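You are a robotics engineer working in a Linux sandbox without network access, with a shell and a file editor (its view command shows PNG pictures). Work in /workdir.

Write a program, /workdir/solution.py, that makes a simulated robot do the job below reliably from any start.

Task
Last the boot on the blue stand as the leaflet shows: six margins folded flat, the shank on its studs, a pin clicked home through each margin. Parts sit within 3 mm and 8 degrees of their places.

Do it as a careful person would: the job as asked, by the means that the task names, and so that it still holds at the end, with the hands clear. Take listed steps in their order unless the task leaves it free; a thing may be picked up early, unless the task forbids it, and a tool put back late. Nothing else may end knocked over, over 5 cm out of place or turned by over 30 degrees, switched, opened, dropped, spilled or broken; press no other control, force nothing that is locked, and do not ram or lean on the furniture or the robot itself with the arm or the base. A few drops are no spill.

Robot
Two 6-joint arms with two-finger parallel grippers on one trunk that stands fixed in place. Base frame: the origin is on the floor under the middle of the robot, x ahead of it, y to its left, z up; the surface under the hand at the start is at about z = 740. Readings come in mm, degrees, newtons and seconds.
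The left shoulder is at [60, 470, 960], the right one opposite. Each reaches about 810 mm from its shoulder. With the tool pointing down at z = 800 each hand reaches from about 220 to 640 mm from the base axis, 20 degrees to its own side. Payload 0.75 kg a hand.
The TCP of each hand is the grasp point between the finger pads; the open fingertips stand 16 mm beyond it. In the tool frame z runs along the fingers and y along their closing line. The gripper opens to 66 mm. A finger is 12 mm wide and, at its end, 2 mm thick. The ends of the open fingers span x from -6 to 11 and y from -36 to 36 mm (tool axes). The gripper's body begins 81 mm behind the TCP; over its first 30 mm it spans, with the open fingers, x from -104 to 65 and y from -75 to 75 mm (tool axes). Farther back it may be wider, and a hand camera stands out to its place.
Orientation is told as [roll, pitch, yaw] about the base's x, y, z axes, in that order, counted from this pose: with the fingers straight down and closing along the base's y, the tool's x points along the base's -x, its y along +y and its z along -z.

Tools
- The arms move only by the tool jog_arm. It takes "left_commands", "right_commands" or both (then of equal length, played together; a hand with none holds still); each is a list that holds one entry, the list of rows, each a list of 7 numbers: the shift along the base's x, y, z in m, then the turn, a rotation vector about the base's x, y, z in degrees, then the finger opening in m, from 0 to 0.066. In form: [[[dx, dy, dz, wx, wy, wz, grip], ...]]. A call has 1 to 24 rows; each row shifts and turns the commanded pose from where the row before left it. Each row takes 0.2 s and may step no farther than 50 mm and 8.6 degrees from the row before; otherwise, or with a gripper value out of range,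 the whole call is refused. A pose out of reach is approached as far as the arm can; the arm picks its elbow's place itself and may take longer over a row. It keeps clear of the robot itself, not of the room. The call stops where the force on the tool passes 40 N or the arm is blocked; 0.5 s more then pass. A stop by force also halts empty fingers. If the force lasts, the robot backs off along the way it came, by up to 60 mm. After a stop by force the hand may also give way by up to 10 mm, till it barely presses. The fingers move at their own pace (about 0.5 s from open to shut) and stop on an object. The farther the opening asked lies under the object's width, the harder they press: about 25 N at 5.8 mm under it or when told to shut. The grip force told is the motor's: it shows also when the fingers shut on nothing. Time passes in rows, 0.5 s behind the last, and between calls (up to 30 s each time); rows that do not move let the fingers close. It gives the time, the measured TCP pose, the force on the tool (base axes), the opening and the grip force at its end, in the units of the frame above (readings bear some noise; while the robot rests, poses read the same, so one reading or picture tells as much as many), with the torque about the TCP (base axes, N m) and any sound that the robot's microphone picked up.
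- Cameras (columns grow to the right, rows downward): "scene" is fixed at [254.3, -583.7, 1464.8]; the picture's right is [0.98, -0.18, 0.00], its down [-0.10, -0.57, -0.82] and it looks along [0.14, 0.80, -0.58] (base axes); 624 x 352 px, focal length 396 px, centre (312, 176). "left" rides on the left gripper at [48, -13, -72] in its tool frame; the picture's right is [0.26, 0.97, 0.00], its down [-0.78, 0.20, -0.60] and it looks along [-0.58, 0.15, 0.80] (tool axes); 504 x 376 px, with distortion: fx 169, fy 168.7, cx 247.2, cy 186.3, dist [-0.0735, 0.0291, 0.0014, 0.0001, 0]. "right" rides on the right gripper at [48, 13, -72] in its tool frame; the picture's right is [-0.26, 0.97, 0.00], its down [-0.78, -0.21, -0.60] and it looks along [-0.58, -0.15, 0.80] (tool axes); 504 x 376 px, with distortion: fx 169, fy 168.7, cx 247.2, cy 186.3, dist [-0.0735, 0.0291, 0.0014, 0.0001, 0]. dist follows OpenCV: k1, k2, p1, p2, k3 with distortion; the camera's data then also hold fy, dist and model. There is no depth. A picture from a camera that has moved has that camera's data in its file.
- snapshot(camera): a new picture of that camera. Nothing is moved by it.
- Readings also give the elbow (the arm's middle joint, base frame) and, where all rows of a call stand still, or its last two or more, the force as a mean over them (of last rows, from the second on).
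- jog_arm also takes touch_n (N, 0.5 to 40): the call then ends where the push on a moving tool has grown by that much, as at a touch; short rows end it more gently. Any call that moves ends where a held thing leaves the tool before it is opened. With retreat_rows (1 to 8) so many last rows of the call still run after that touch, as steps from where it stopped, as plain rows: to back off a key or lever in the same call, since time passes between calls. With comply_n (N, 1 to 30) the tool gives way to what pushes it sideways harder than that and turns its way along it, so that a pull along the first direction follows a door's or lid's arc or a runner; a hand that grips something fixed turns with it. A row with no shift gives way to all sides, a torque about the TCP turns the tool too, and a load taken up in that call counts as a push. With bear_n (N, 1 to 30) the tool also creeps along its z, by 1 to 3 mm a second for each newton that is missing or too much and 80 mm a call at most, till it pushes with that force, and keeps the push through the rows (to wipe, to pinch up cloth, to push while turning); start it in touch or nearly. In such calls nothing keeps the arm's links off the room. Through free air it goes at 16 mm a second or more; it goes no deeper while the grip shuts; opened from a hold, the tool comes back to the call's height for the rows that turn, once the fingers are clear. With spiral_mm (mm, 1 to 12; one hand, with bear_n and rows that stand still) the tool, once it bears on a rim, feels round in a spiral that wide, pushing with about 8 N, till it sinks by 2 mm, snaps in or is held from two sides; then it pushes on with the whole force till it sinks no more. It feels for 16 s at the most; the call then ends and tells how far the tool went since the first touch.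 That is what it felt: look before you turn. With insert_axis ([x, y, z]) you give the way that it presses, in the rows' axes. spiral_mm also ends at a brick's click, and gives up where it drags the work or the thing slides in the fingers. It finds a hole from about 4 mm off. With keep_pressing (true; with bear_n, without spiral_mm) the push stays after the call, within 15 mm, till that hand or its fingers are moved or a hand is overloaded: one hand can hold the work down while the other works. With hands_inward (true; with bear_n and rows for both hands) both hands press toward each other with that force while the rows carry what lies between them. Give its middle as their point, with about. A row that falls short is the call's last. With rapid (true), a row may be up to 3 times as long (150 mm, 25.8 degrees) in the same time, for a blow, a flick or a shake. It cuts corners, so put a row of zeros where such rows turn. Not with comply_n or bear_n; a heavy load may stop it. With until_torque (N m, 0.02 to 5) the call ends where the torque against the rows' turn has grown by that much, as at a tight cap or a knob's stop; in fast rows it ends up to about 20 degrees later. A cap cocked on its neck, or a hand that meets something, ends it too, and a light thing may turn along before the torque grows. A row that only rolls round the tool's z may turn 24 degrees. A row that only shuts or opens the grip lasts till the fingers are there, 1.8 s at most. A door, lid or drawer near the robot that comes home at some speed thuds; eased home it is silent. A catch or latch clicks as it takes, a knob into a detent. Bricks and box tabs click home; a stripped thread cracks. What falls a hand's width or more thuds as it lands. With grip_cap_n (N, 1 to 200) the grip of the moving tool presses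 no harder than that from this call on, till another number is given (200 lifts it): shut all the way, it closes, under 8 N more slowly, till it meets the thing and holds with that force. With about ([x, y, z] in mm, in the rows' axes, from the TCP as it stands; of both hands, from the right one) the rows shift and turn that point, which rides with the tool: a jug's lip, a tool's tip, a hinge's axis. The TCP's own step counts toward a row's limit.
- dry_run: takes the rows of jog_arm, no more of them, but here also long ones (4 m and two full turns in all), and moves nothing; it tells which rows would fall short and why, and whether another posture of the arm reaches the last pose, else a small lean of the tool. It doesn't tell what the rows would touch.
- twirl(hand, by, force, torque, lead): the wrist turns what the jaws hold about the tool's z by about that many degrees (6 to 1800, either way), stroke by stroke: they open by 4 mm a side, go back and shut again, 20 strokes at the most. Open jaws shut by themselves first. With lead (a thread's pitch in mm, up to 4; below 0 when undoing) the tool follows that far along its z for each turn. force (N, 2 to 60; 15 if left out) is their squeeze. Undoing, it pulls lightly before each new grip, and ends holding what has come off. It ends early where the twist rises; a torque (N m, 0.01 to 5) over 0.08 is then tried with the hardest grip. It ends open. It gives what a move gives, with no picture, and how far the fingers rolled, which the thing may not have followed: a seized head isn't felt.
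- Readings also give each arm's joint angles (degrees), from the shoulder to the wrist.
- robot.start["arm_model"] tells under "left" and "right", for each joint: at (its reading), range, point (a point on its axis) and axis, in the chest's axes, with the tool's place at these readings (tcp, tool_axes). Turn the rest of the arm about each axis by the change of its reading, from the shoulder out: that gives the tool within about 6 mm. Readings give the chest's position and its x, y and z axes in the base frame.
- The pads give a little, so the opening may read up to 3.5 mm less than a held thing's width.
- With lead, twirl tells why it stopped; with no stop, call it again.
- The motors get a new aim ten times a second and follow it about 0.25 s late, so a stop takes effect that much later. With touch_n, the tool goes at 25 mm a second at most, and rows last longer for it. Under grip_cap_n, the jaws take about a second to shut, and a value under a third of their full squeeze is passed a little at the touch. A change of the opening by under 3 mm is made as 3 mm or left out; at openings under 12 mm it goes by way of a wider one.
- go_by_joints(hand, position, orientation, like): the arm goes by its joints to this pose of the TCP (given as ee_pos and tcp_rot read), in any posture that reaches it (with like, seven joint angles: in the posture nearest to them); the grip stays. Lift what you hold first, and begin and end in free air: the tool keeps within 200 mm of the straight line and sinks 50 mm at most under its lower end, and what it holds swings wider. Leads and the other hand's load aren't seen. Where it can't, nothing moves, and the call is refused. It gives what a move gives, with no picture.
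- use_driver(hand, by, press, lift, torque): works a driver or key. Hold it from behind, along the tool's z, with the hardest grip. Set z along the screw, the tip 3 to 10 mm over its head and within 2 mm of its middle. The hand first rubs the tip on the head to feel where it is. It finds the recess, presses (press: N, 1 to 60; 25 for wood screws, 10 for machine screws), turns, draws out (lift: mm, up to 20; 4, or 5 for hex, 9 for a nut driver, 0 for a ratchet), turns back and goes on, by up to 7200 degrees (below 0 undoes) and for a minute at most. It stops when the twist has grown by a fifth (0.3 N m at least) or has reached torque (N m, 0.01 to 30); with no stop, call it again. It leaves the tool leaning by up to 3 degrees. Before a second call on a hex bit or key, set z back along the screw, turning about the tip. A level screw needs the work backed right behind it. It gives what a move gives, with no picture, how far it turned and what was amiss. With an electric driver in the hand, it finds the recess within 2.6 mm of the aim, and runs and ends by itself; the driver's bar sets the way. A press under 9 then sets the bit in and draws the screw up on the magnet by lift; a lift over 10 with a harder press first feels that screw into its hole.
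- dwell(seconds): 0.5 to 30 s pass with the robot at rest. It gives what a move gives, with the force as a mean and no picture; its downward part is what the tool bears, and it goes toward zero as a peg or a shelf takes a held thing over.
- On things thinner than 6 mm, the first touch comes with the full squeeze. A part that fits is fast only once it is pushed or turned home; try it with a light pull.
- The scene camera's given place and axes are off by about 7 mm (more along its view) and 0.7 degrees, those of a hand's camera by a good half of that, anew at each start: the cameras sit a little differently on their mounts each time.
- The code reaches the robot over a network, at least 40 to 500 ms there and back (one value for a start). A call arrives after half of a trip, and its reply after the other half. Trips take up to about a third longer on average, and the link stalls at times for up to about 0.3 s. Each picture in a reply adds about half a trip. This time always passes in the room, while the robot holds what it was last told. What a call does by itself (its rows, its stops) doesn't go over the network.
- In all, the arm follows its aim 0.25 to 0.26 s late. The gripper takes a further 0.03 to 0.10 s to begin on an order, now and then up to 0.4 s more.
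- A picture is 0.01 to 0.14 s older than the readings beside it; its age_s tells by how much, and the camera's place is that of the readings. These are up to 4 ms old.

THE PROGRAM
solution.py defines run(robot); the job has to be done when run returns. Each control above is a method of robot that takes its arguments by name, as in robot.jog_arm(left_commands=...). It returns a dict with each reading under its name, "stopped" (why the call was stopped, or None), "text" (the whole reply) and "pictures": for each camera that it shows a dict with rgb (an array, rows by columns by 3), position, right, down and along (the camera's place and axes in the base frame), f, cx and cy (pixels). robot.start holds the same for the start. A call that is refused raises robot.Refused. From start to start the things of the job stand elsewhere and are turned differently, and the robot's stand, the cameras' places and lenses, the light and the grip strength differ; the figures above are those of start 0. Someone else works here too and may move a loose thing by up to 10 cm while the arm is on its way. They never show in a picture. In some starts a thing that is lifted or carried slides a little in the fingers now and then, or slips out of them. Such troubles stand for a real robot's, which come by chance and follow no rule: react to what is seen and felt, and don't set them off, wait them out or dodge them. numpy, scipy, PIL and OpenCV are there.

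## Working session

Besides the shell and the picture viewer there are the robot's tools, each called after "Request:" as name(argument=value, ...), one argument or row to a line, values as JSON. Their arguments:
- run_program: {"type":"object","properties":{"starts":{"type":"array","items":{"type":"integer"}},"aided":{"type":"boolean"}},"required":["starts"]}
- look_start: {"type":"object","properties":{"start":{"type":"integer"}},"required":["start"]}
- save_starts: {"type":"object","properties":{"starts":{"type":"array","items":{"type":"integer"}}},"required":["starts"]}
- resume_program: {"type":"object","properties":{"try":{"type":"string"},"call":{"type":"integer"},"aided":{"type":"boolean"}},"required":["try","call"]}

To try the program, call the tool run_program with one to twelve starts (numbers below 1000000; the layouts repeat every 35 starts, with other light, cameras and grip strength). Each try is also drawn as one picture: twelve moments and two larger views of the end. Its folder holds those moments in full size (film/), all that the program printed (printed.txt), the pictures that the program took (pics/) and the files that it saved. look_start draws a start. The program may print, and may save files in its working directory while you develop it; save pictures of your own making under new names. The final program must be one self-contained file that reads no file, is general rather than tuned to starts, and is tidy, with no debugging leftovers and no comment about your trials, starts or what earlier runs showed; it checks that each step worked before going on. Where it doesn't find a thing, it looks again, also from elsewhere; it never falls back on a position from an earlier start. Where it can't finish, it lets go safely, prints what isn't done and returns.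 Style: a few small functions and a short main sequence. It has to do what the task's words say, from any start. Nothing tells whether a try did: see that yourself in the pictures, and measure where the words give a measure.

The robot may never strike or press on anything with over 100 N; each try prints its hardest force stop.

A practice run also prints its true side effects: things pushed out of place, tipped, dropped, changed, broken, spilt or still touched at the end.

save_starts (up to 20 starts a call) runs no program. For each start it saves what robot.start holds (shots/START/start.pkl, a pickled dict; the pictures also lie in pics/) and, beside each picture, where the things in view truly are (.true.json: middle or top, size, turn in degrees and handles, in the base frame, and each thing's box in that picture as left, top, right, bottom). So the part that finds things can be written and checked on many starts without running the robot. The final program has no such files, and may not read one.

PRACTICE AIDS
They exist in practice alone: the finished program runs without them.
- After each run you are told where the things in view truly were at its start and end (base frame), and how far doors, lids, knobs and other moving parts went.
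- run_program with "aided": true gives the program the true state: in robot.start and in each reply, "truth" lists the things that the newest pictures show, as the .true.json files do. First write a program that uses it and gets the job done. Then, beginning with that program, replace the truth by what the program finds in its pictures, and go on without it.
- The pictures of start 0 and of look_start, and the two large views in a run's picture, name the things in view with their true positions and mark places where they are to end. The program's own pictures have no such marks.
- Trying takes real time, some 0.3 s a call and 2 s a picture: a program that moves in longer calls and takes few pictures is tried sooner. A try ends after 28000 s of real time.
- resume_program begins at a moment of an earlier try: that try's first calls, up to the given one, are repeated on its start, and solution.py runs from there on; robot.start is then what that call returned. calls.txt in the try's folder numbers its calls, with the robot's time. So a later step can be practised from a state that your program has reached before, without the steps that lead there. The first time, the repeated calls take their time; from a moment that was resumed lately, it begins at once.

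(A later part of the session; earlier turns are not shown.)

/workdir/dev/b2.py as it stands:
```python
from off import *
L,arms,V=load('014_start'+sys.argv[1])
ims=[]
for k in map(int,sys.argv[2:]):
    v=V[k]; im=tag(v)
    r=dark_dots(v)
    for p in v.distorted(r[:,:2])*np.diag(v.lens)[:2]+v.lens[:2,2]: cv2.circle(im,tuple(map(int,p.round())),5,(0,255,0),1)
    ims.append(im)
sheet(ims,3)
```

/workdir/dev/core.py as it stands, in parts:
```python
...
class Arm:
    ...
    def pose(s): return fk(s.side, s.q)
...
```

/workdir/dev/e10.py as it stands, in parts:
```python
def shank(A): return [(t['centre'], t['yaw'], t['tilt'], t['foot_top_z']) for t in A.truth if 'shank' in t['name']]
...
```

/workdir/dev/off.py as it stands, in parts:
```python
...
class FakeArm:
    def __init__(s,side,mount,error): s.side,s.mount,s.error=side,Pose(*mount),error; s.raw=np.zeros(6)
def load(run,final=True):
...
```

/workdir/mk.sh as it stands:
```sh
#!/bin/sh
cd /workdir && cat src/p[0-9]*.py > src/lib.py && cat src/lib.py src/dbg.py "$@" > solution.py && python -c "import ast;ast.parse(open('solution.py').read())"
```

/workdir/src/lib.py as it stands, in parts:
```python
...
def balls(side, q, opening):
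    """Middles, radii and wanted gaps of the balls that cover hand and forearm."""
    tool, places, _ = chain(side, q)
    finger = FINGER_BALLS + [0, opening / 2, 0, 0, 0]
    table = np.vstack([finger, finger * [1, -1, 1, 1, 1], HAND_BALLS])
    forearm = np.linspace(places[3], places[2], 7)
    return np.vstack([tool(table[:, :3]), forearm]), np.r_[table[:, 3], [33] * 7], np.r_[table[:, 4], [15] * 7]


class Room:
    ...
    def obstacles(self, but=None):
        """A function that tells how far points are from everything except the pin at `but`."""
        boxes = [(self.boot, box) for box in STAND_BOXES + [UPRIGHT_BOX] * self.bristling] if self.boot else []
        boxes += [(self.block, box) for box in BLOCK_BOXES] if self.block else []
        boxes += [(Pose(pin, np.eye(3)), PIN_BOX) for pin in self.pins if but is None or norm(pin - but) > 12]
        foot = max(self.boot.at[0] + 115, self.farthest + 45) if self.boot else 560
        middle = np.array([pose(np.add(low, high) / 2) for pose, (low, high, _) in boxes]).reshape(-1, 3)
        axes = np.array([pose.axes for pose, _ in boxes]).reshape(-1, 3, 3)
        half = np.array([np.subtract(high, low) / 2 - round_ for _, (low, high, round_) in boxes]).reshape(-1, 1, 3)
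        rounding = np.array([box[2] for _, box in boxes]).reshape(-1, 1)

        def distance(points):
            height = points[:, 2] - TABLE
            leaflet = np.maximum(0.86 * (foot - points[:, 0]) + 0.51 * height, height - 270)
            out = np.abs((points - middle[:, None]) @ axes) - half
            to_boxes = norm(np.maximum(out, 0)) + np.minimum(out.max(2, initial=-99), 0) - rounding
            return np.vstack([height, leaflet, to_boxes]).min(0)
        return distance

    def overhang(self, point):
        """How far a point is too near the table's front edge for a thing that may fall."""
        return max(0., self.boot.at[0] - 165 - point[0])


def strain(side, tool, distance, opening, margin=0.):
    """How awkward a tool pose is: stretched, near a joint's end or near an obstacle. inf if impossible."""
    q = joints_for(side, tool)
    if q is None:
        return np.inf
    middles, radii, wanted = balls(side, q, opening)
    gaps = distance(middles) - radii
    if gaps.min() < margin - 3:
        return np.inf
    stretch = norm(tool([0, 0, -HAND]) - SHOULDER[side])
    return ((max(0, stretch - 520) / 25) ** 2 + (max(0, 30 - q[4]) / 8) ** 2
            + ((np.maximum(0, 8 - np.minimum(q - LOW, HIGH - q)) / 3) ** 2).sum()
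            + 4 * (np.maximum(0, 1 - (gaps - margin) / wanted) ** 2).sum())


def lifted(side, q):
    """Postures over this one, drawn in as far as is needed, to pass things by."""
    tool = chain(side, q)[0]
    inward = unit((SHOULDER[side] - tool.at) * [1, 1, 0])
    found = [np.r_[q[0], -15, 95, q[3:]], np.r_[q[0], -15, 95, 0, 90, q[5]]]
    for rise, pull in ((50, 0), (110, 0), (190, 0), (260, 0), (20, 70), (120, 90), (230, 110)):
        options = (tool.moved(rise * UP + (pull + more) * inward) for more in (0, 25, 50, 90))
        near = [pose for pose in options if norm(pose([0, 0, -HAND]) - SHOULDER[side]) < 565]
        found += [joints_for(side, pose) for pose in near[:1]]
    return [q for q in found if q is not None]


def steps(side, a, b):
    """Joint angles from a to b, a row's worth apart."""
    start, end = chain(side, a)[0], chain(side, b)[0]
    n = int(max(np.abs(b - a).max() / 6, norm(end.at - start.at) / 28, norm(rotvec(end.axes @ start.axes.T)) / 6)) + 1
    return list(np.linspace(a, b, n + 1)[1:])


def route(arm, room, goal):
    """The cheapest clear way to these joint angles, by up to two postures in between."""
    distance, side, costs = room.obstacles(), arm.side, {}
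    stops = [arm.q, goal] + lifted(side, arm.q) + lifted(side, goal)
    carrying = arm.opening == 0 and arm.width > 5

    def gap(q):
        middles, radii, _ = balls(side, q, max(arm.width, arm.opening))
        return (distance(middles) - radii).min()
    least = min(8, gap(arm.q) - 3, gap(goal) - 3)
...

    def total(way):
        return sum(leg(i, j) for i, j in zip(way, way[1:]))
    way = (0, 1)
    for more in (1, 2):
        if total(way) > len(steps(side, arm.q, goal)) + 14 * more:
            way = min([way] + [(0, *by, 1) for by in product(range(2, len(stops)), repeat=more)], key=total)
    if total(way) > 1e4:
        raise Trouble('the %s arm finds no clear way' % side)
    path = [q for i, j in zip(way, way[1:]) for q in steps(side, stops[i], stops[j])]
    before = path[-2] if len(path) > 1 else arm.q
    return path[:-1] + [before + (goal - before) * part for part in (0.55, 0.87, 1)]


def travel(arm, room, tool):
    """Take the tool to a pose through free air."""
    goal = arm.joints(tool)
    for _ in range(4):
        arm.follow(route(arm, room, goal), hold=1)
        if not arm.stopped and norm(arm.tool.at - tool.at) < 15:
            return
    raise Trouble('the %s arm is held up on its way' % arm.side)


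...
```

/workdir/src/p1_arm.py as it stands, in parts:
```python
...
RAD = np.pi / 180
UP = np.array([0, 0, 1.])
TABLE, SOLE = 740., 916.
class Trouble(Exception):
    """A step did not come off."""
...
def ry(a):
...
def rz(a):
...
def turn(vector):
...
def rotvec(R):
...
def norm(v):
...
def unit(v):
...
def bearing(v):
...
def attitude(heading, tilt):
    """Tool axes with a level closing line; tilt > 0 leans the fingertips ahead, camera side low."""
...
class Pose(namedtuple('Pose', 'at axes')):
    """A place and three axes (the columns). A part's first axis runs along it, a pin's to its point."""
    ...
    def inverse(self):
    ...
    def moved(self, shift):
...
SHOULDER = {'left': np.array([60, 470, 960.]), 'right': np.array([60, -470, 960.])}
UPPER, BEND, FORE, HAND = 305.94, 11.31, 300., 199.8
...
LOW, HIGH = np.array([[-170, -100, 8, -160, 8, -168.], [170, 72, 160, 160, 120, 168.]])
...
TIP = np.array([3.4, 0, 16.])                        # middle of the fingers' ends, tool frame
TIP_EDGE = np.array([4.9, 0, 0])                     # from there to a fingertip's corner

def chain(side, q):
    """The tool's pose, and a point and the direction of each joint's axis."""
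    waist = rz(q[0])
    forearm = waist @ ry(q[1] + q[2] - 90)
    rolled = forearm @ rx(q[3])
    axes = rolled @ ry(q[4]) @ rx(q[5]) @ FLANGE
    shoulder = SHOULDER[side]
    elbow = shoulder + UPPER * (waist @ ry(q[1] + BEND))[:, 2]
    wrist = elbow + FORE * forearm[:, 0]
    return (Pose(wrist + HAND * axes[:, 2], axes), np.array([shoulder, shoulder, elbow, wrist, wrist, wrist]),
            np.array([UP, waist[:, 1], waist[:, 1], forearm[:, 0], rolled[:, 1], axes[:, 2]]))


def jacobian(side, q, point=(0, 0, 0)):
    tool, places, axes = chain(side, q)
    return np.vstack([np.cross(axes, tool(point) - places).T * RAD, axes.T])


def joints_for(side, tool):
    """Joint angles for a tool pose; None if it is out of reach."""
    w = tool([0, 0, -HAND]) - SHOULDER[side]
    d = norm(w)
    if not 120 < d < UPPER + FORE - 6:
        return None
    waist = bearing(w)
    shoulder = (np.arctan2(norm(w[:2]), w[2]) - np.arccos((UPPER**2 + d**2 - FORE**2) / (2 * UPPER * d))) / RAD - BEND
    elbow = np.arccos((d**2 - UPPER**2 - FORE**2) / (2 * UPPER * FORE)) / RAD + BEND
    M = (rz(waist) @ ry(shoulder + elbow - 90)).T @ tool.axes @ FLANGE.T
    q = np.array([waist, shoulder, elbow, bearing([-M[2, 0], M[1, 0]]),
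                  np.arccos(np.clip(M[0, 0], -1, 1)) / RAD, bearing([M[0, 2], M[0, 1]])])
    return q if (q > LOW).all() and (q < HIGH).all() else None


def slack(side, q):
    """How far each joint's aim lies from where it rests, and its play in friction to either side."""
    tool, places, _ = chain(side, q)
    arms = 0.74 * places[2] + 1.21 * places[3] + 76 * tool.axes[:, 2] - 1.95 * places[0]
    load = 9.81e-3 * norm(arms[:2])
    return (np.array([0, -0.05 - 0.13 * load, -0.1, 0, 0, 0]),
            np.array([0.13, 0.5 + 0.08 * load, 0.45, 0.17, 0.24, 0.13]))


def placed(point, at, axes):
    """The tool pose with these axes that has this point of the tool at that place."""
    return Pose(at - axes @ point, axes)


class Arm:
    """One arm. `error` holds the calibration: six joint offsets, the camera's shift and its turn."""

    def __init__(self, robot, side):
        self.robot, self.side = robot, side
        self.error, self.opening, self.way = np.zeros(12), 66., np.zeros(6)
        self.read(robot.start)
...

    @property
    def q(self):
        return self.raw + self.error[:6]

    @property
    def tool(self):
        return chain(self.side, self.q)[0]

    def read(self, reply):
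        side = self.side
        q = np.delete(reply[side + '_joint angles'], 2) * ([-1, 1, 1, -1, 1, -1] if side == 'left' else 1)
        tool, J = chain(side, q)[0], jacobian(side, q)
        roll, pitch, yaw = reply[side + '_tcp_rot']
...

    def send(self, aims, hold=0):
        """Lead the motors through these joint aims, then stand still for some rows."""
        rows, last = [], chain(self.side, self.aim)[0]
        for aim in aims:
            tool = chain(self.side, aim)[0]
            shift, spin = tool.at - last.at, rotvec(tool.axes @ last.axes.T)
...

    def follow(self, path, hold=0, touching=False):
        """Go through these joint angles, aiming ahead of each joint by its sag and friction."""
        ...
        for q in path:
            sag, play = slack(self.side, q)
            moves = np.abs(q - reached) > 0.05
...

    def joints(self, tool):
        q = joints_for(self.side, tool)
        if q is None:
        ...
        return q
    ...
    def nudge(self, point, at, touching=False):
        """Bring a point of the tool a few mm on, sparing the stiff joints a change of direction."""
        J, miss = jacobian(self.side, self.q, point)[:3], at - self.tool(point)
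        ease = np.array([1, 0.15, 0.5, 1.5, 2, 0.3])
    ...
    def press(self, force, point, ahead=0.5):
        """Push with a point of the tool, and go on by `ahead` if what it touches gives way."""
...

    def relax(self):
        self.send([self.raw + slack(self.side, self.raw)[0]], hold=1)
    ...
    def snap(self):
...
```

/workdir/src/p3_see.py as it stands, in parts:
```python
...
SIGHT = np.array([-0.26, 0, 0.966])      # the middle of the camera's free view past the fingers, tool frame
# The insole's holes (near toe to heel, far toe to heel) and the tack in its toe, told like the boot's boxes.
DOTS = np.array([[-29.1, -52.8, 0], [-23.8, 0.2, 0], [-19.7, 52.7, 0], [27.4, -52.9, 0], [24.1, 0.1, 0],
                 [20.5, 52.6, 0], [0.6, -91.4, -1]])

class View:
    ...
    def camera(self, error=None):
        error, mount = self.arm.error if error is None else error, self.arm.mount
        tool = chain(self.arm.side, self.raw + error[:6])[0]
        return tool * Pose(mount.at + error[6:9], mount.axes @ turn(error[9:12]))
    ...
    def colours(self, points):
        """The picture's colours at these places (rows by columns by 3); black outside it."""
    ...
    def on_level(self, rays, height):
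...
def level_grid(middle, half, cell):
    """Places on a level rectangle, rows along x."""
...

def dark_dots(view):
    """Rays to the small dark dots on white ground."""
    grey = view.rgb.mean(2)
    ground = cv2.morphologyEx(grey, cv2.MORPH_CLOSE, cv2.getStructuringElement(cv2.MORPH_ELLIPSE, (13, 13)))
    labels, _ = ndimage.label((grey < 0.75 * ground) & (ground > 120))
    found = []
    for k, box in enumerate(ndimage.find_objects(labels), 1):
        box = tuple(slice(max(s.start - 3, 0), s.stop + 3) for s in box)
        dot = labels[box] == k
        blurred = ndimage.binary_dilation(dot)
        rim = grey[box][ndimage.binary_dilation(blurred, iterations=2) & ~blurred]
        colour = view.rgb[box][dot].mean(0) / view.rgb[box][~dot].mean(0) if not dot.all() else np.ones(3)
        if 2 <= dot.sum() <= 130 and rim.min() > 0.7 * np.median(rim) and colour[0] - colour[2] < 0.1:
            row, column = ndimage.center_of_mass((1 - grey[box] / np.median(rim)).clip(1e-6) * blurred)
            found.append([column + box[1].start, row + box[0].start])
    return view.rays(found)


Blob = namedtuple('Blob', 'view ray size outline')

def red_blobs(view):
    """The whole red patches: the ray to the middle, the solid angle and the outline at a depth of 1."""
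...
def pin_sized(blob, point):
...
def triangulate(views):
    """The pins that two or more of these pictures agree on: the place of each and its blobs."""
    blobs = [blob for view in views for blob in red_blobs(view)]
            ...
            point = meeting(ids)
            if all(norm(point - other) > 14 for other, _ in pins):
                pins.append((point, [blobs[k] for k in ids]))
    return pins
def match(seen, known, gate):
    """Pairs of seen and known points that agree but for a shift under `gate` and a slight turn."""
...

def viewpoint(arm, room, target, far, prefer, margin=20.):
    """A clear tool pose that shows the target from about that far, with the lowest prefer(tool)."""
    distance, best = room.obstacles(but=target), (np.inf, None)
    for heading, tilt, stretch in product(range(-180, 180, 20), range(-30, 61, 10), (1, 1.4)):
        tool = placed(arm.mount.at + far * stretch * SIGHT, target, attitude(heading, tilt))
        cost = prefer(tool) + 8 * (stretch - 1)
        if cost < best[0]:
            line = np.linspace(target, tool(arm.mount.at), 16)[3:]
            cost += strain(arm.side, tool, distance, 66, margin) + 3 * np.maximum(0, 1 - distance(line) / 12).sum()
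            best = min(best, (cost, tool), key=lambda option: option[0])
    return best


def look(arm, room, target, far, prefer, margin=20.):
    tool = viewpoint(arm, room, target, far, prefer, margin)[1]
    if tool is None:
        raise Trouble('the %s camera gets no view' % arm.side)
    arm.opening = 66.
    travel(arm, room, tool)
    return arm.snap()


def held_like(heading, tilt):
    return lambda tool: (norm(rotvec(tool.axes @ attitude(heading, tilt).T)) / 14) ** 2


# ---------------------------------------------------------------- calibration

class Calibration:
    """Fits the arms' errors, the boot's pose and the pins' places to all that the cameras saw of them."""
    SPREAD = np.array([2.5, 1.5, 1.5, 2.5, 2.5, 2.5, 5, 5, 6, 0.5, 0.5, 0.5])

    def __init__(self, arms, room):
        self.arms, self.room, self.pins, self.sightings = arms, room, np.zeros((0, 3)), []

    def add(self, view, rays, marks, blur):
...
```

```bash
cd /workdir && cp -r src src_v1 && python - <<'EOF'
import re
p=open('src/p1_arm.py').read()
p=p.replace("def chain(side, q):","def chain(shoulder, q):").replace("    shoulder = SHOULDER[side]\n    elbow = shoulder","    elbow = shoulder")
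p=p.replace("""def jacobian(side, q, point=(0, 0, 0)):
    tool, places, axes = chain(side, q)""","""def jacobian(q, point=(0, 0, 0)):
    tool, places, axes = chain(ORIGIN, q)""")
p=p.replace("""def joints_for(side, tool):""","def joints_for(shoulder, tool):").replace("w = tool([0, 0, -HAND]) - SHOULDER[side]","w = tool([0, 0, -HAND]) - shoulder")
p=p.replace("""    shoulder = (np.arctan2""","    upper = (np.arctan2").replace("ry(shoulder + elbow - 90)","ry(upper + elbow - 90)").replace("[waist, shoulder, elbow, bearing","[waist, upper, elbow, bearing")
p=p.replace("def slack(side, q):","def slack(q):").replace("""    tool, places, _ = chain(side, q)
    arms = 0.74 * places[2] + 1.21 * places[3] + 76 * tool.axes[:, 2] - 1.95 * places[0]
    load = 9.81e-3 * norm(arms[:2])""","""    tool, places, _ = chain(ORIGIN, q)
    load = 9.81e-3 * norm((0.74 * places[2] + 1.21 * places[3] + 76 * tool.axes[:, 2])[:2])""")
p=p.replace("slack(side, ","slack(").replace("slack(self.side, ","slack(").replace("jacobian(self.side, ","jacobian(")
p=p.replace("tool, J = chain(side, q)[0], jacobian(side, q)","tool, J = chain(SHOULDER[side], q)[0], jacobian(q)")
p=p.replace("chain(self.side, self.aim)","chain(ORIGIN, self.aim)").replace("chain(self.side, aim)","chain(ORIGIN, aim)").replace("chain(self.side, self.q)","chain(self.shoulder, self.q)").replace("joints_for(self.side, tool)","joints_for(self.shoulder, tool)")
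p=p.replace("UP = np.array([0, 0, 1.])","ORIGIN, UP = np.zeros(3), np.array([0, 0, 1.])")
p=p.replace('''"""One arm. `error` holds the calibration: six joint offsets, the camera's shift and its turn."""''','''"""One arm. `error` is its calibration: joint offsets, the camera's shift and turn, the shoulder's shift."""''')
p=p.replace("self.error, self.opening, self.way = np.zeros(12), 66., np.zeros(6)","self.error, self.opening, self.way = np.zeros(15), 66., np.zeros(6)\n        self.kind, self.held = None, None        # what it carries, and that part's pose in the tool frame")
p=p.replace("""    @property
    def tool(self):""","""    @property
    def shoulder(self):
        return SHOULDER[self.side] + self.error[12:]

    @property
    def tool(self):""")
p=p.replace("""    def relax(self):""","""    def touch(self, point, force=6.):
        \"\"\"Let a point of the tool sink till it rests on something. Gives its height there.\"\"\"
        for _ in range(6):
            height = self.tool(point)[2]
            self.press(-force * UP, point, ahead=1.)
            if height - self.tool(point)[2] < 0.4:
                break
        return self.tool(point)[2]

    def relax(self):""")
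p=p.replace('''def placed(point''','''def corner(tool):
    """The lower corner of the fingers' ends, tool frame."""
    return TIP - np.sign(tool.axes[2, 0]) * TIP_EDGE


def placed(point''')
open('src/p1_arm.py','w').write(p)
EOF
cat > src/p2_room.py <<'EOF'
# ---------------------------------------------------------------- keeping clear of things

# Balls that cover the gripper: x, y, z in the tool frame, radius, and the gap to keep.
HAND_BALLS = np.array([[-78, 0, -112, 30, 12], [-95, 0, -135, 32, 12], [-45, 0, -125, 28, 12], [0, 50, -100, 26, 12],
                       [0, -50, -100, 26, 12], [0, 0, -105, 35, 12], [46, 0, -88, 21, 12], [0, 0, -150, 35, 15]])
FINGER_BALLS = np.array([[0.8, 1, 13, 2.2, 1.5], [6, 1, 13, 2.2, 1.5], [3, 3, 4, 5, 2], [2, 8, -12, 10, 4],
                         [0, 15, -40, 18, 8], [0, 20, -68, 23, 10]])
# Boxes: low corner, high corner, rounding. The boot, its stand and the neighbouring workplaces are told from
# the middle of the sole, toe to -y; the pin block from the middle of the shank on its rails, x along the shank.
STAND_BOXES = [([-46, -135, -66], [46, 112, 1], 20), ([-40, -10, -176], [40, 115, -40], 25),
               ([-14, -108, -176], [14, -76, -50], 10), ([-48, -150, -186], [48, 120, -167], 0),
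               ([-150, -1000, -186], [150, -462, -160], 0), ([-35, -880, -186], [35, -660, -40], 0),
               ([-250, 270, -186], [300, 800, -100], 0)]
UPRIGHT_BOX = ([-42, -80, -10], [42, 80, 24], 4)
BLOCK_BOXES = [([-52, -120, -31], [52, -48, -1], 0), ([-52, -48, -31], [52, 24, -15], 0),
               ([-35, -27, -21], [-27, 27, -1], 0), ([27, -27, -21], [35, 27, -1], 0)]
PIN_BOX = ([-9, -9, -7], [9, 9, 7], 6)


class Room:
    """The two arms and what is known of the table."""

    def __init__(self, robot):
        self.left, self.right = self.arms = Arm(robot, 'left'), Arm(robot, 'right')
        self.boot, self.block, self.shank = None, None, None
        self.pins, self.pinned = [], []      # the loose pins' places, the numbers of the holes that have a pin
        self.folded = False

    def obstacles(self, but=None):
        """A function that tells how far points are from everything except the pin at `but`."""
        boxes = [(self.boot, box) for box in STAND_BOXES + [UPRIGHT_BOX] * (not self.folded)] if self.boot else []
        boxes += [(self.block, box) for box in BLOCK_BOXES] if self.block else []
        pins = self.pins + [self.boot(DOTS[k] + 17 * UP) for k in self.pinned]
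        boxes += [(Pose(pin, np.eye(3)), PIN_BOX) for pin in pins if but is None or norm(pin - but) > 14]
        foot = max([self.boot.at[0] + 115] + [pin[0] + 45 for pin in self.pins]) if self.boot else 560
        middle = np.array([pose(np.add(low, high) / 2) for pose, (low, high, _) in boxes]).reshape(-1, 3)
        axes = np.array([pose.axes for pose, _ in boxes]).reshape(-1, 3, 3)
        half = np.array([np.subtract(high, low) / 2 - round_ for _, (low, high, round_) in boxes]).reshape(-1, 1, 3)
        rounding = np.array([box[2] for _, box in boxes]).reshape(-1, 1)

        def distance(points):
            height = points[:, 2] - TABLE
            leaflet = np.maximum(0.86 * (foot - points[:, 0]) + 0.51 * height, height - 270)
            out = np.abs((points - middle[:, None]) @ axes) - half
            to_boxes = norm(np.maximum(out, 0)) + np.minimum(out.max(2, initial=-99), 0) - rounding
            return np.vstack([height, leaflet, to_boxes]).min(0)
        return distance

    def overhang(self, point):
        """How far a point is too near the table's front edge for a thing that may fall."""
        return max(0., self.boot.at[0] - 165 - point[0])


def balls(arm, q, opening):
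    """Middles, radii and wanted gaps of the balls that cover hand and forearm."""
    tool, places, _ = chain(arm.shoulder, q)
    finger = FINGER_BALLS + [0, opening / 2, 0, 0, 0]
    table = np.vstack([finger, finger * [1, -1, 1, 1, 1], HAND_BALLS])
    forearm = np.linspace(places[3], places[2], 7)
    return np.vstack([tool(table[:, :3]), forearm]), np.r_[table[:, 3], [33] * 7], np.r_[table[:, 4], [15] * 7]


def stretch(arm, tool):
    return norm(tool([0, 0, -HAND]) - arm.shoulder)


def strain(arm, tool, distance, opening, margin=0.):
    """How awkward a tool pose is: stretched, near a joint's end or near an obstacle. inf if impossible."""
    q = joints_for(arm.shoulder, tool)
    if q is None:
        return np.inf
    middles, radii, wanted = balls(arm, q, opening)
    gaps = distance(middles) - radii
    if gaps.min() < margin - 3:
        return np.inf
    return ((max(0, stretch(arm, tool) - 520) / 25) ** 2 + (max(0, 30 - q[4]) / 8) ** 2 + (max(0, abs(q[3]) - 100) / 15) ** 2
            + ((np.maximum(0, 8 - np.minimum(q - LOW, HIGH - q)) / 3) ** 2).sum()
            + 4 * (np.maximum(0, 1 - (gaps - margin) / wanted) ** 2).sum())


def cheapest(options, trouble):
    """The option with the lowest cost, which is its first entry."""
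    best = min(options, key=lambda option: option[0], default=[np.inf])
    if best[0] == np.inf:
        raise Trouble(trouble)
    return best


def lifted(arm, q):
    """Postures over this one, drawn in as far as is needed, to pass things by."""
    tool = chain(arm.shoulder, q)[0]
    inward = unit((arm.shoulder - tool.at) * [1, 1, 0])
    found = [np.r_[q[0], -15, 95, q[3:]], np.r_[q[0], -15, 95, 0, 90, q[5]]]
    for rise, pull in ((50, 0), (110, 0), (190, 0), (260, 0), (20, 70), (120, 90), (230, 110)):
        options = (tool.moved(rise * UP + (pull + more) * inward) for more in (0, 25, 50, 90))
        found += [joints_for(arm.shoulder, pose) for pose in options if stretch(arm, pose) < 565][:1]
    return [q for q in found if q is not None]


def steps(a, b):
    """Joint angles from a to b, a row's worth apart."""
    start, end = chain(ORIGIN, a)[0], chain(ORIGIN, b)[0]
    n = int(max(np.abs(b - a).max() / 6, norm(end.at - start.at) / 28, norm(rotvec(end.axes @ start.axes.T)) / 6)) + 1
    return list(np.linspace(a, b, n + 1)[1:])


def route(arm, room, goal):
    """The cheapest clear way to these joint angles, by up to two postures in between."""
    distance, costs = room.obstacles(), {}
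    stops = [arm.q, goal] + lifted(arm, arm.q) + lifted(arm, goal)

    def gap(q):
        middles, radii, _ = balls(arm, q, max(arm.width, arm.opening))
        load = distance((chain(arm.shoulder, q)[0] * arm.held)(arm.kind.ends)).min() - 3 if arm.held else np.inf
        return min((distance(middles) - radii).min(), load)
    least = min(8, gap(arm.q) - 3, gap(goal) - 3)

    def leg(i, j):
        if (i, j) not in costs:
            path = steps(stops[i], stops[j])
            gaps = np.array([gap(q) for q in path])
            costs[i, j] = len(path) + 2 + ((np.maximum(0, 30 - gaps) / 5) ** 2).sum() + 1e4 * (gaps.min() < least)
            if arm.held:
                costs[i, j] += sum(room.overhang(chain(arm.shoulder, q)[0].at) for q in path) / 10
        return costs[i, j]

    def total(way):
        return sum(leg(i, j) for i, j in zip(way, way[1:]))
    way = (0, 1)
    for more in (1, 2):
        if total(way) > len(steps(arm.q, goal)) + 14 * more:
            way = min([way] + [(0, *by, 1) for by in product(range(2, len(stops)), repeat=more)], key=total)
    if total(way) > 1e4:
        raise Trouble('the %s arm finds no clear way' % arm.side)
    path = [q for i, j in zip(way, way[1:]) for q in steps(stops[i], stops[j])]
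    before = path[-2] if len(path) > 1 else arm.q
    return path[:-1] + [before + (goal - before) * part for part in (0.55, 0.87, 1)]


def drive(arm, room, tool):
    goal = arm.joints(tool)
    for _ in range(4):
        arm.follow(route(arm, room, goal), hold=1)
        if not arm.stopped and norm(arm.tool.at - tool.at) < 15:
            return
    raise Trouble('the %s arm is held up on its way' % arm.side)


def park(arm, room):
    home = Pose(arm.shoulder + [230, 0, 90], attitude(0, 0))
    if norm(arm.tool.at - home.at) > 40:
        drive(arm, room, home)


def travel(arm, room, tool):
    """Take the tool to a pose through free air, with the other arm out of the way."""
    park(room.right if arm is room.left else room.left, room)
    drive(arm, room, tool)


EOF
python - <<'EOF'
p=open('/workdir/src/p3_see.py').read()
i=p.index('def viewpoint'); head=p[:i]
head=head.replace("""        tool = chain(self.arm.side, self.raw + error[:6])[0]""","""        tool = chain(SHOULDER[self.arm.side] + error[12:], self.raw + error[:6])[0]""")
head=head.replace("""# The insole's holes (near toe to heel, far toe to heel) and the tack in its toe, told like the boot's boxes.""","""# The insole's holes (near toe to heel, far toe to heel), the tack in its toe and its studs, told like the boot's boxes.""")
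head=head.replace("[20.5, 52.6, 0], [0.6, -91.4, -1]])","[20.5, 52.6, 0], [0.6, -91.4, -1], [0.23, -14.4, 3], [0.45, 52.6, 3]])")
a=head.index('def dark_dots'); b=head.index("Blob = namedtuple")
head=head[:a]+'''def dark_dots(view):
    """Rays to the small dark dots on white ground."""
    grey = view.rgb.mean(2)
    ground = cv2.morphologyEx(grey, cv2.MORPH_CLOSE, cv2.getStructuringElement(cv2.MORPH_ELLIPSE, (11, 11)))
    shade = (1 - grey / (ground + 1e-3)) * (ground > 120)
    found = []
    for row, column in np.argwhere((shade == cv2.dilate(shade, np.ones((9, 9))))[7:-7, 7:-7] & (shade[7:-7, 7:-7] > 0.2)):
        patch = shade[row:row + 15, column:column + 15]
        labels, _ = ndimage.label(patch > 0.45 * patch[7, 7])
        dot = labels == labels[7, 7]
        if dot.sum() == dot[1:-1, 1:-1].sum():
            down, right = ndimage.center_of_mass((patch - 0.45 * patch[7, 7]) * dot)
            found.append([column + right, row + down])
    return view.rays(found)


'''+head[b:]
head+='''def viewpoint(arm, room, target, far, prefer, margin=20.):
    """The cost and the pose of a clear place for the tool that shows the target from about that far."""
    distance, best = room.obstacles(but=target), (np.inf, None)
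    for heading, tilt, farther in product(range(-180, 180, 20), range(-30, 61, 10), (1, 1.4, 2)):
        tool = placed(arm.mount.at + far * farther * SIGHT, target, attitude(heading, tilt))
        cost = prefer(tool) + 8 * (farther - 1)
        if cost < best[0]:
            line = np.linspace(target, tool(arm.mount.at), 16)[3:]
            cost += strain(arm, tool, distance, 66, margin) + 3 * np.maximum(0, 1 - distance(line) / 12).sum()
            best = min(best, (cost, tool), key=lambda option: option[0])
    return best


def look(arm, room, target, far, prefer, margin=20.):
    _, tool = cheapest([viewpoint(arm, room, target, far, prefer, margin)], 'the %s camera gets no view' % arm.side)
    arm.opening = 66.
    travel(arm, room, tool)
    return arm.snap()


def held_like(heading, tilt):
    return lambda tool: (norm(rotvec(tool.axes @ attitude(heading, tilt).T)) / 14) ** 2


def from_above(target, earlier):
    """Prefer steep views that differ from the earlier ones."""
    sights = np.array([unit(target - view.camera().at) for view in earlier]).reshape(-1, 3)

    def prefer(tool):
        sight = tool.axes @ SIGHT
        return 12 * (1 + sight[2]) + 25 * (np.maximum(0, 0.7 - norm(sights - sight)) ** 2).sum()
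    return prefer


'''
open('/workdir/src/p3_see.py','w').write(head)
EOF
cat > src/p4_cal.py <<'EOF'
# ---------------------------------------------------------------- calibration

class Calibration:
    """Fits the arms' errors, the boot's pose and the pins' places to all that the cameras saw of them."""
    SPREAD = np.array([2.5, 1.5, 1.5, 2.5, 2.5, 2.5, 5, 5, 6, 0.5, 0.5, 0.5, 4, 4, 3])

    def __init__(self, room):
        self.room, self.pins, self.sightings = room, np.zeros((0, 3)), []

    def add(self, view, rays, marks):
        """`marks` numbers the insole's dots first, then the pins."""
        if len(marks):
            self.sightings.append((view, unit(np.array(rays)), np.array(marks)))

    def misses(self, x):
        errors, pins = x[:30].reshape(2, 15), x[33:].reshape(-1, 3)
        marks = np.vstack([Pose(np.r_[x[30:32], SOLE], rz(x[32]))(DOTS), pins])
        out = [(errors / self.SPREAD).ravel(), [x[32] / 10], (pins - self.pins).ravel() / 30, (pins[:, 2] - TABLE - 6.5) / 1.5]
        for view, rays, ids in self.sightings:
            local = view.camera(errors[self.room.arms.index(view.arm)]).inverse()(marks[ids])
            vague = 0.0012 + np.where(ids < 7, 0.05, 0.3) / norm(local)
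            out.append(((unit(local) - rays) / vague[:, None]).ravel())
        return np.concatenate(out)

    def fit(self):
        room = self.room
        x = np.r_[room.left.error, room.right.error, room.boot.at[:2], bearing(room.boot.axes[:, 0]), self.pins.ravel()]
        for loss, scale in (('soft_l1', 20), ('cauchy', 1.5)):
            x = optimize.least_squares(self.misses, x, loss=loss, f_scale=scale, x_scale='jac', max_nfev=8, ftol=1e-3).x
        room.left.error, room.right.error = x[:15], x[15:30]
        room.boot, self.pins = Pose(np.r_[x[30:32], SOLE], rz(x[32])), x[33:].reshape(-1, 3)
        room.pins = list(self.pins)


def find_boot(room):
    """Set the boot's rough pose from a picture of its white insole in the dark upper."""
    cells = level_grid(ORIGIN, (60, 150), 3.)
    for at, heading in (([420, 220, 1100], 0), ([400, 80, 1080], -25), ([470, 330, 1090], -10)):
        travel(room.left, room, Pose(np.array(at, float), attitude(heading, 15)))
        grid = level_grid(np.array([470, at[1] - 30, SOLE]), (190, 360), 3.)
        grey, best = room.left.snap().colours(grid).mean(2), (0,)
        for yaw in range(-24, 25, 6):
            x, y, _ = np.moveaxis(cells @ rz(yaw), 2, 0)
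            oval = (np.abs(x) / (29 - 0.05 * y)) ** 3 + (np.abs(y + 8) / 107) ** 3
            pattern = np.where(oval < 1, 1., np.where(oval < 3, -1., -0.2)).astype(np.float32)
            _, score, _, (column, row) = cv2.minMaxLoc(cv2.matchTemplate(grey, pattern, cv2.TM_CCOEFF_NORMED))
            best = max(best, (score, yaw, row, column))
        if best[0] > 0.5:
            room.boot = Pose(grid[best[2], best[3]] - cells[0, 0], rz(best[1]))
            return
    raise Trouble('the boot is not to be seen')


def calibrate_on_boot(room, calibration):
    good = 0
    for heading, tilt in ((0, 0), (-50, 10), (-100, 20), (-140, -10), (-70, 40), (-20, -20), (50, -10), (40, 30), (10, 40),
                          (-30, 30), (-90, 0), (20, 15), (-40, -10), (-110, 30)):
        far, margin, least = (150, 35, 5) if good < 3 else (120, 15, 4)
        view = look(room.left, room, room.boot([0, -10, 0]), far, held_like(heading, tilt), margin)
        rays, marks = dark_dots(view), view.on_level((room.boot(DOTS) - view.camera().at) @ view.camera().axes, SOLE)
        pairs = match(view.on_level(rays, SOLE), marks, 30 if good < 5 else 12)
        if len(pairs) >= least:
            calibration.add(view, [rays[i] for i, _ in pairs], [j for _, j in pairs])
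            calibration.fit()
            good += 1
        if good == 10:
            break
    if good < 6:
        raise Trouble('the holes in the insole are not to be seen')


def sight_pins(view, calibration, gate):
    """Add the known pins that this picture shows to the calibration. Gives their number."""
    blobs = [blob for blob in red_blobs(view) if pin_sized(blob, view.on_level(blob.ray[None], TABLE + 8)[0])]
    rays, camera = np.array([blob.ray for blob in blobs]).reshape(-1, 3), view.camera()
    pairs = match(view.on_level(rays, TABLE + 8), view.on_level((calibration.pins - camera.at) @ camera.axes, TABLE + 8), gate)
    if len(pairs) < (3 if gate > 25 else 1):
        return 0
    calibration.add(view, [rays[i] for i, _ in pairs], [len(DOTS) + j for _, j in pairs])
    calibration.fit()
    return len(pairs)


def calibrate(room):
    """Find the boot and calibrate the left arm on it, then the right arm on the pins. Gives wide pictures of the table."""
    calibration = Calibration(room)
    find_boot(room)
    calibrate_on_boot(room, calibration)
    views = list(overviews(room.left, room))
    calibration.pins = np.array(loose_pins(room, views)).reshape(-1, 3)
    for view in views:
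        sight_pins(view, calibration, 8)
    count = 0
    for view in overviews(room.right, room):
        count += sight_pins(view, calibration, 60 if count < 8 else 20)
        views.append(view)
    near = sorted(room.pins, key=lambda pin: norm(pin - [330, -200, TABLE]))[:2]
    for pin, (heading, tilt) in zip(near * 6, ((90, 20), (130, -10), (40, 40), (20, -20), (-30, 25), (-50, -10))):
        count += sight_pins(look(room.right, room, pin, 130, held_like(heading, tilt), 25), calibration, 20)
    if count < 12:
        raise Trouble('the right camera finds too few pins to calibrate on')
    return views


EOF
cat > src/p5_find.py <<'EOF'
# ---------------------------------------------------------------- finding the parts

# Places on the table, told from the boot, with the hand's heading and tilt for a wide look at them.
OVERVIEWS = {'left': [(100, -90, -80, 20), (-120, -40, -10, 0), (-130, -200, -70, 0), (20, -300, -40, 20), (-60, -370, -10, 20)],
             'right': [(-110, -380, 10, 0), (40, -340, 40, 15), (-100, -220, 70, 10), (90, -200, 70, 30)]}
RIMS = np.array([[x, 5.9 * np.cos(a * RAD), 5.9 * np.sin(a * RAD)] for x in (-9.7, 9.7) for a in range(0, 360, 15)])
SPOKES = np.array([rz(a)[:2, 0] for a in range(0, 360, 20)]).T


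def overviews(arm, room):
    for x, y, heading, tilt in OVERVIEWS[arm.side]:
        yield look(arm, room, room.boot([x, y, TABLE - SOLE]), 290, held_like(heading, tilt), 35)


def loose_pins(room, views):
    """The places of the pins that are in no hole of the boot, the surest first."""
    def loose(at):
        x, y, _ = room.boot.inverse()(at)
        return -240 < x < 240 and -560 < y < 260 and all(norm(at - room.boot(DOTS[k] + 13 * UP)) > 10 for k in room.pinned)
    return [at for at in triangulate(views) if loose(at)][:6 - len(room.pinned)]


def blob_at(view, point, within):
    """The red patch nearest to the line of sight to a pin, in a list of one or none."""
    camera = view.camera()

    def miss(blob):
        return norm(np.cross(point - camera.at, unit(camera.axes @ blob.ray)))
    return sorted((blob for blob in red_blobs(view) if miss(blob) < within and pin_sized(blob, point)), key=miss)[:1]


def fit_pin(blobs, at, starts):
    """The pose of the pin's head that fits these outlines best, and how many pixels it misses them by."""
    cameras = [blob.view.camera().inverse() for blob in blobs]

    def misses(x):
        rims = Pose(x[:3], rz(x[3]) @ ry(x[4]))(RIMS)
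        seen = [camera(rims) for camera in cameras]
        return np.r_[np.ravel([169 * ((rim[:, :2] / rim[:, 2:] @ SPOKES).max(0) - (blob.outline @ SPOKES).max(0))
                               for rim, blob in zip(seen, blobs)]), (x[:3] - at) / 10]
    fit = min((optimize.least_squares(misses, np.r_[at, start], loss='soft_l1', f_scale=0.5, x_scale=[1, 1, 1, 5, 5],
                                      max_nfev=25, ftol=1e-3) for start in starts), key=lambda fit: fit.cost)
    return Pose(fit.x[:3], rz(fit.x[3]) @ ry(fit.x[4])), np.abs(fit.fun).mean()


def shaft(view, pin):
    """How plainly a thin bright or dark line stands out from the head along its first axis."""
    sight = unit(pin.at - view.camera().at)
    away = pin.axes[:, 0] @ sight
    hidden = 11.5 + 6 * max(away, 0) / np.sqrt(1.001 - away ** 2)
    if hidden > 17 or away < -0.75:
        return 0.
    line = pin(np.outer(np.linspace(hidden, 19, 8), [1, 0, 0]))
    strip = view.colours(line + np.arange(-4, 4.1, 0.5)[:, None, None] * unit(np.cross(pin.axes[:, 0], sight)))
    shade = np.log(strip.mean((1, 2)) + 20)
    steps_up = np.array([shade[5:-5] - shade[:-10], shade[5:-5] - shade[10:]])
    return max(0., steps_up.min(0).max(), (-steps_up).min(0).max())


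def shank_fit(view, plane, reach, cell):
    """Places within reach on a plane, and how plainly a shank shows at each, lying along the plane's first axis."""
    grid = plane(level_grid(ORIGIN, (reach[0] + 62, reach[1] + 10), cell))
    image = np.sqrt(view.colours(grid))
    along, across = (norm(cv2.Sobel(image, -1, *order)) / (8 * cell) for order in ((0, 1), (1, 0)))
    sides, ends = (across - along) / (across + along + 0.25), (along - across) / (across + along + 0.25)
    inner = np.s_[int(62 / cell):-int(62 / cell), int(10 / cell):-int(10 / cell)]

    def mean(field, x, y, length, width):
        blurred = cv2.blur(field, (int(width / cell) | 1, int(length / cell) | 1))
        return cv2.warpAffine(blurred, np.float32([[1, 0, -y / cell], [0, 1, -x / cell]]), blurred.shape[::-1])[inner]
    edges = [mean(sides, x, y, 40, 0) for x in (-22, 22) for y in (-6.5, 6.5)]
    caps = [mean(ends, x, 0, 0, 7) for x in (-47.6, 47.6)]
    holes = [mean(ends, x, 0, 0, 2) for x in (-35.6, -31.4, 31.4, 35.6)]
    beyond = [mean(sides, x, y, 8, 0) for x in (-55, 55) for y in (-6.5, 6.5)]
    grey = 1 - 3 * mean(np.ptp(image, axis=2) / (image.max(2) + 1), 0, 0, 84, 8)
    return grid[inner], (np.mean(edges, 0) + np.min(edges, 0) + np.mean(caps, 0) + np.mean(holes, 0) - np.mean(beyond, 0)) * grey.clip(0)


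def best_shank(views, planes, reach, cell):
    """The score and the pose of the likeliest shank on any of these planes."""
    options = []
    for plane in planes:
        fits = [shank_fit(view, plane, reach, cell) for view in views]
        score = np.sort([fit for _, fit in fits], axis=0)[-3:].mean(0)
        options.append((score.max(), Pose(fits[0][0].reshape(-1, 3)[score.argmax()], plane.axes)))
    return max(options, key=lambda option: option[0])


EOF
python - <<'EOF'
p=open('/workdir/src/p3_see.py').read()
p=p.replace('''"""The pins that two or more of these pictures agree on: the place of each and its blobs."""''','''"""The places of the pins that two or more of these pictures agree on, the surest first."""''')
p=p.replace("""            if all(norm(point - other) > 14 for other, _ in pins):
                pins.append((point, [blobs[k] for k in ids]))""","""            if all(norm(point - other) > 14 for other in pins):
                pins.append(point)""")
open('/workdir/src/p3_see.py','w').write(p)
p=open('/workdir/dev/off.py').read()
p=p.replace("s.side,s.mount,s.error=side,Pose(*mount),error;","s.side,s.mount,s.error=side,Pose(*mount),np.r_[error,np.zeros(15-len(error))];")
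open('/workdir/dev/off.py','w').write(p)
EOF
./mk.sh; cd dev; python b2.py 38 0 1 2 3 5 6 8 9 10
```

```text
(no output)
```

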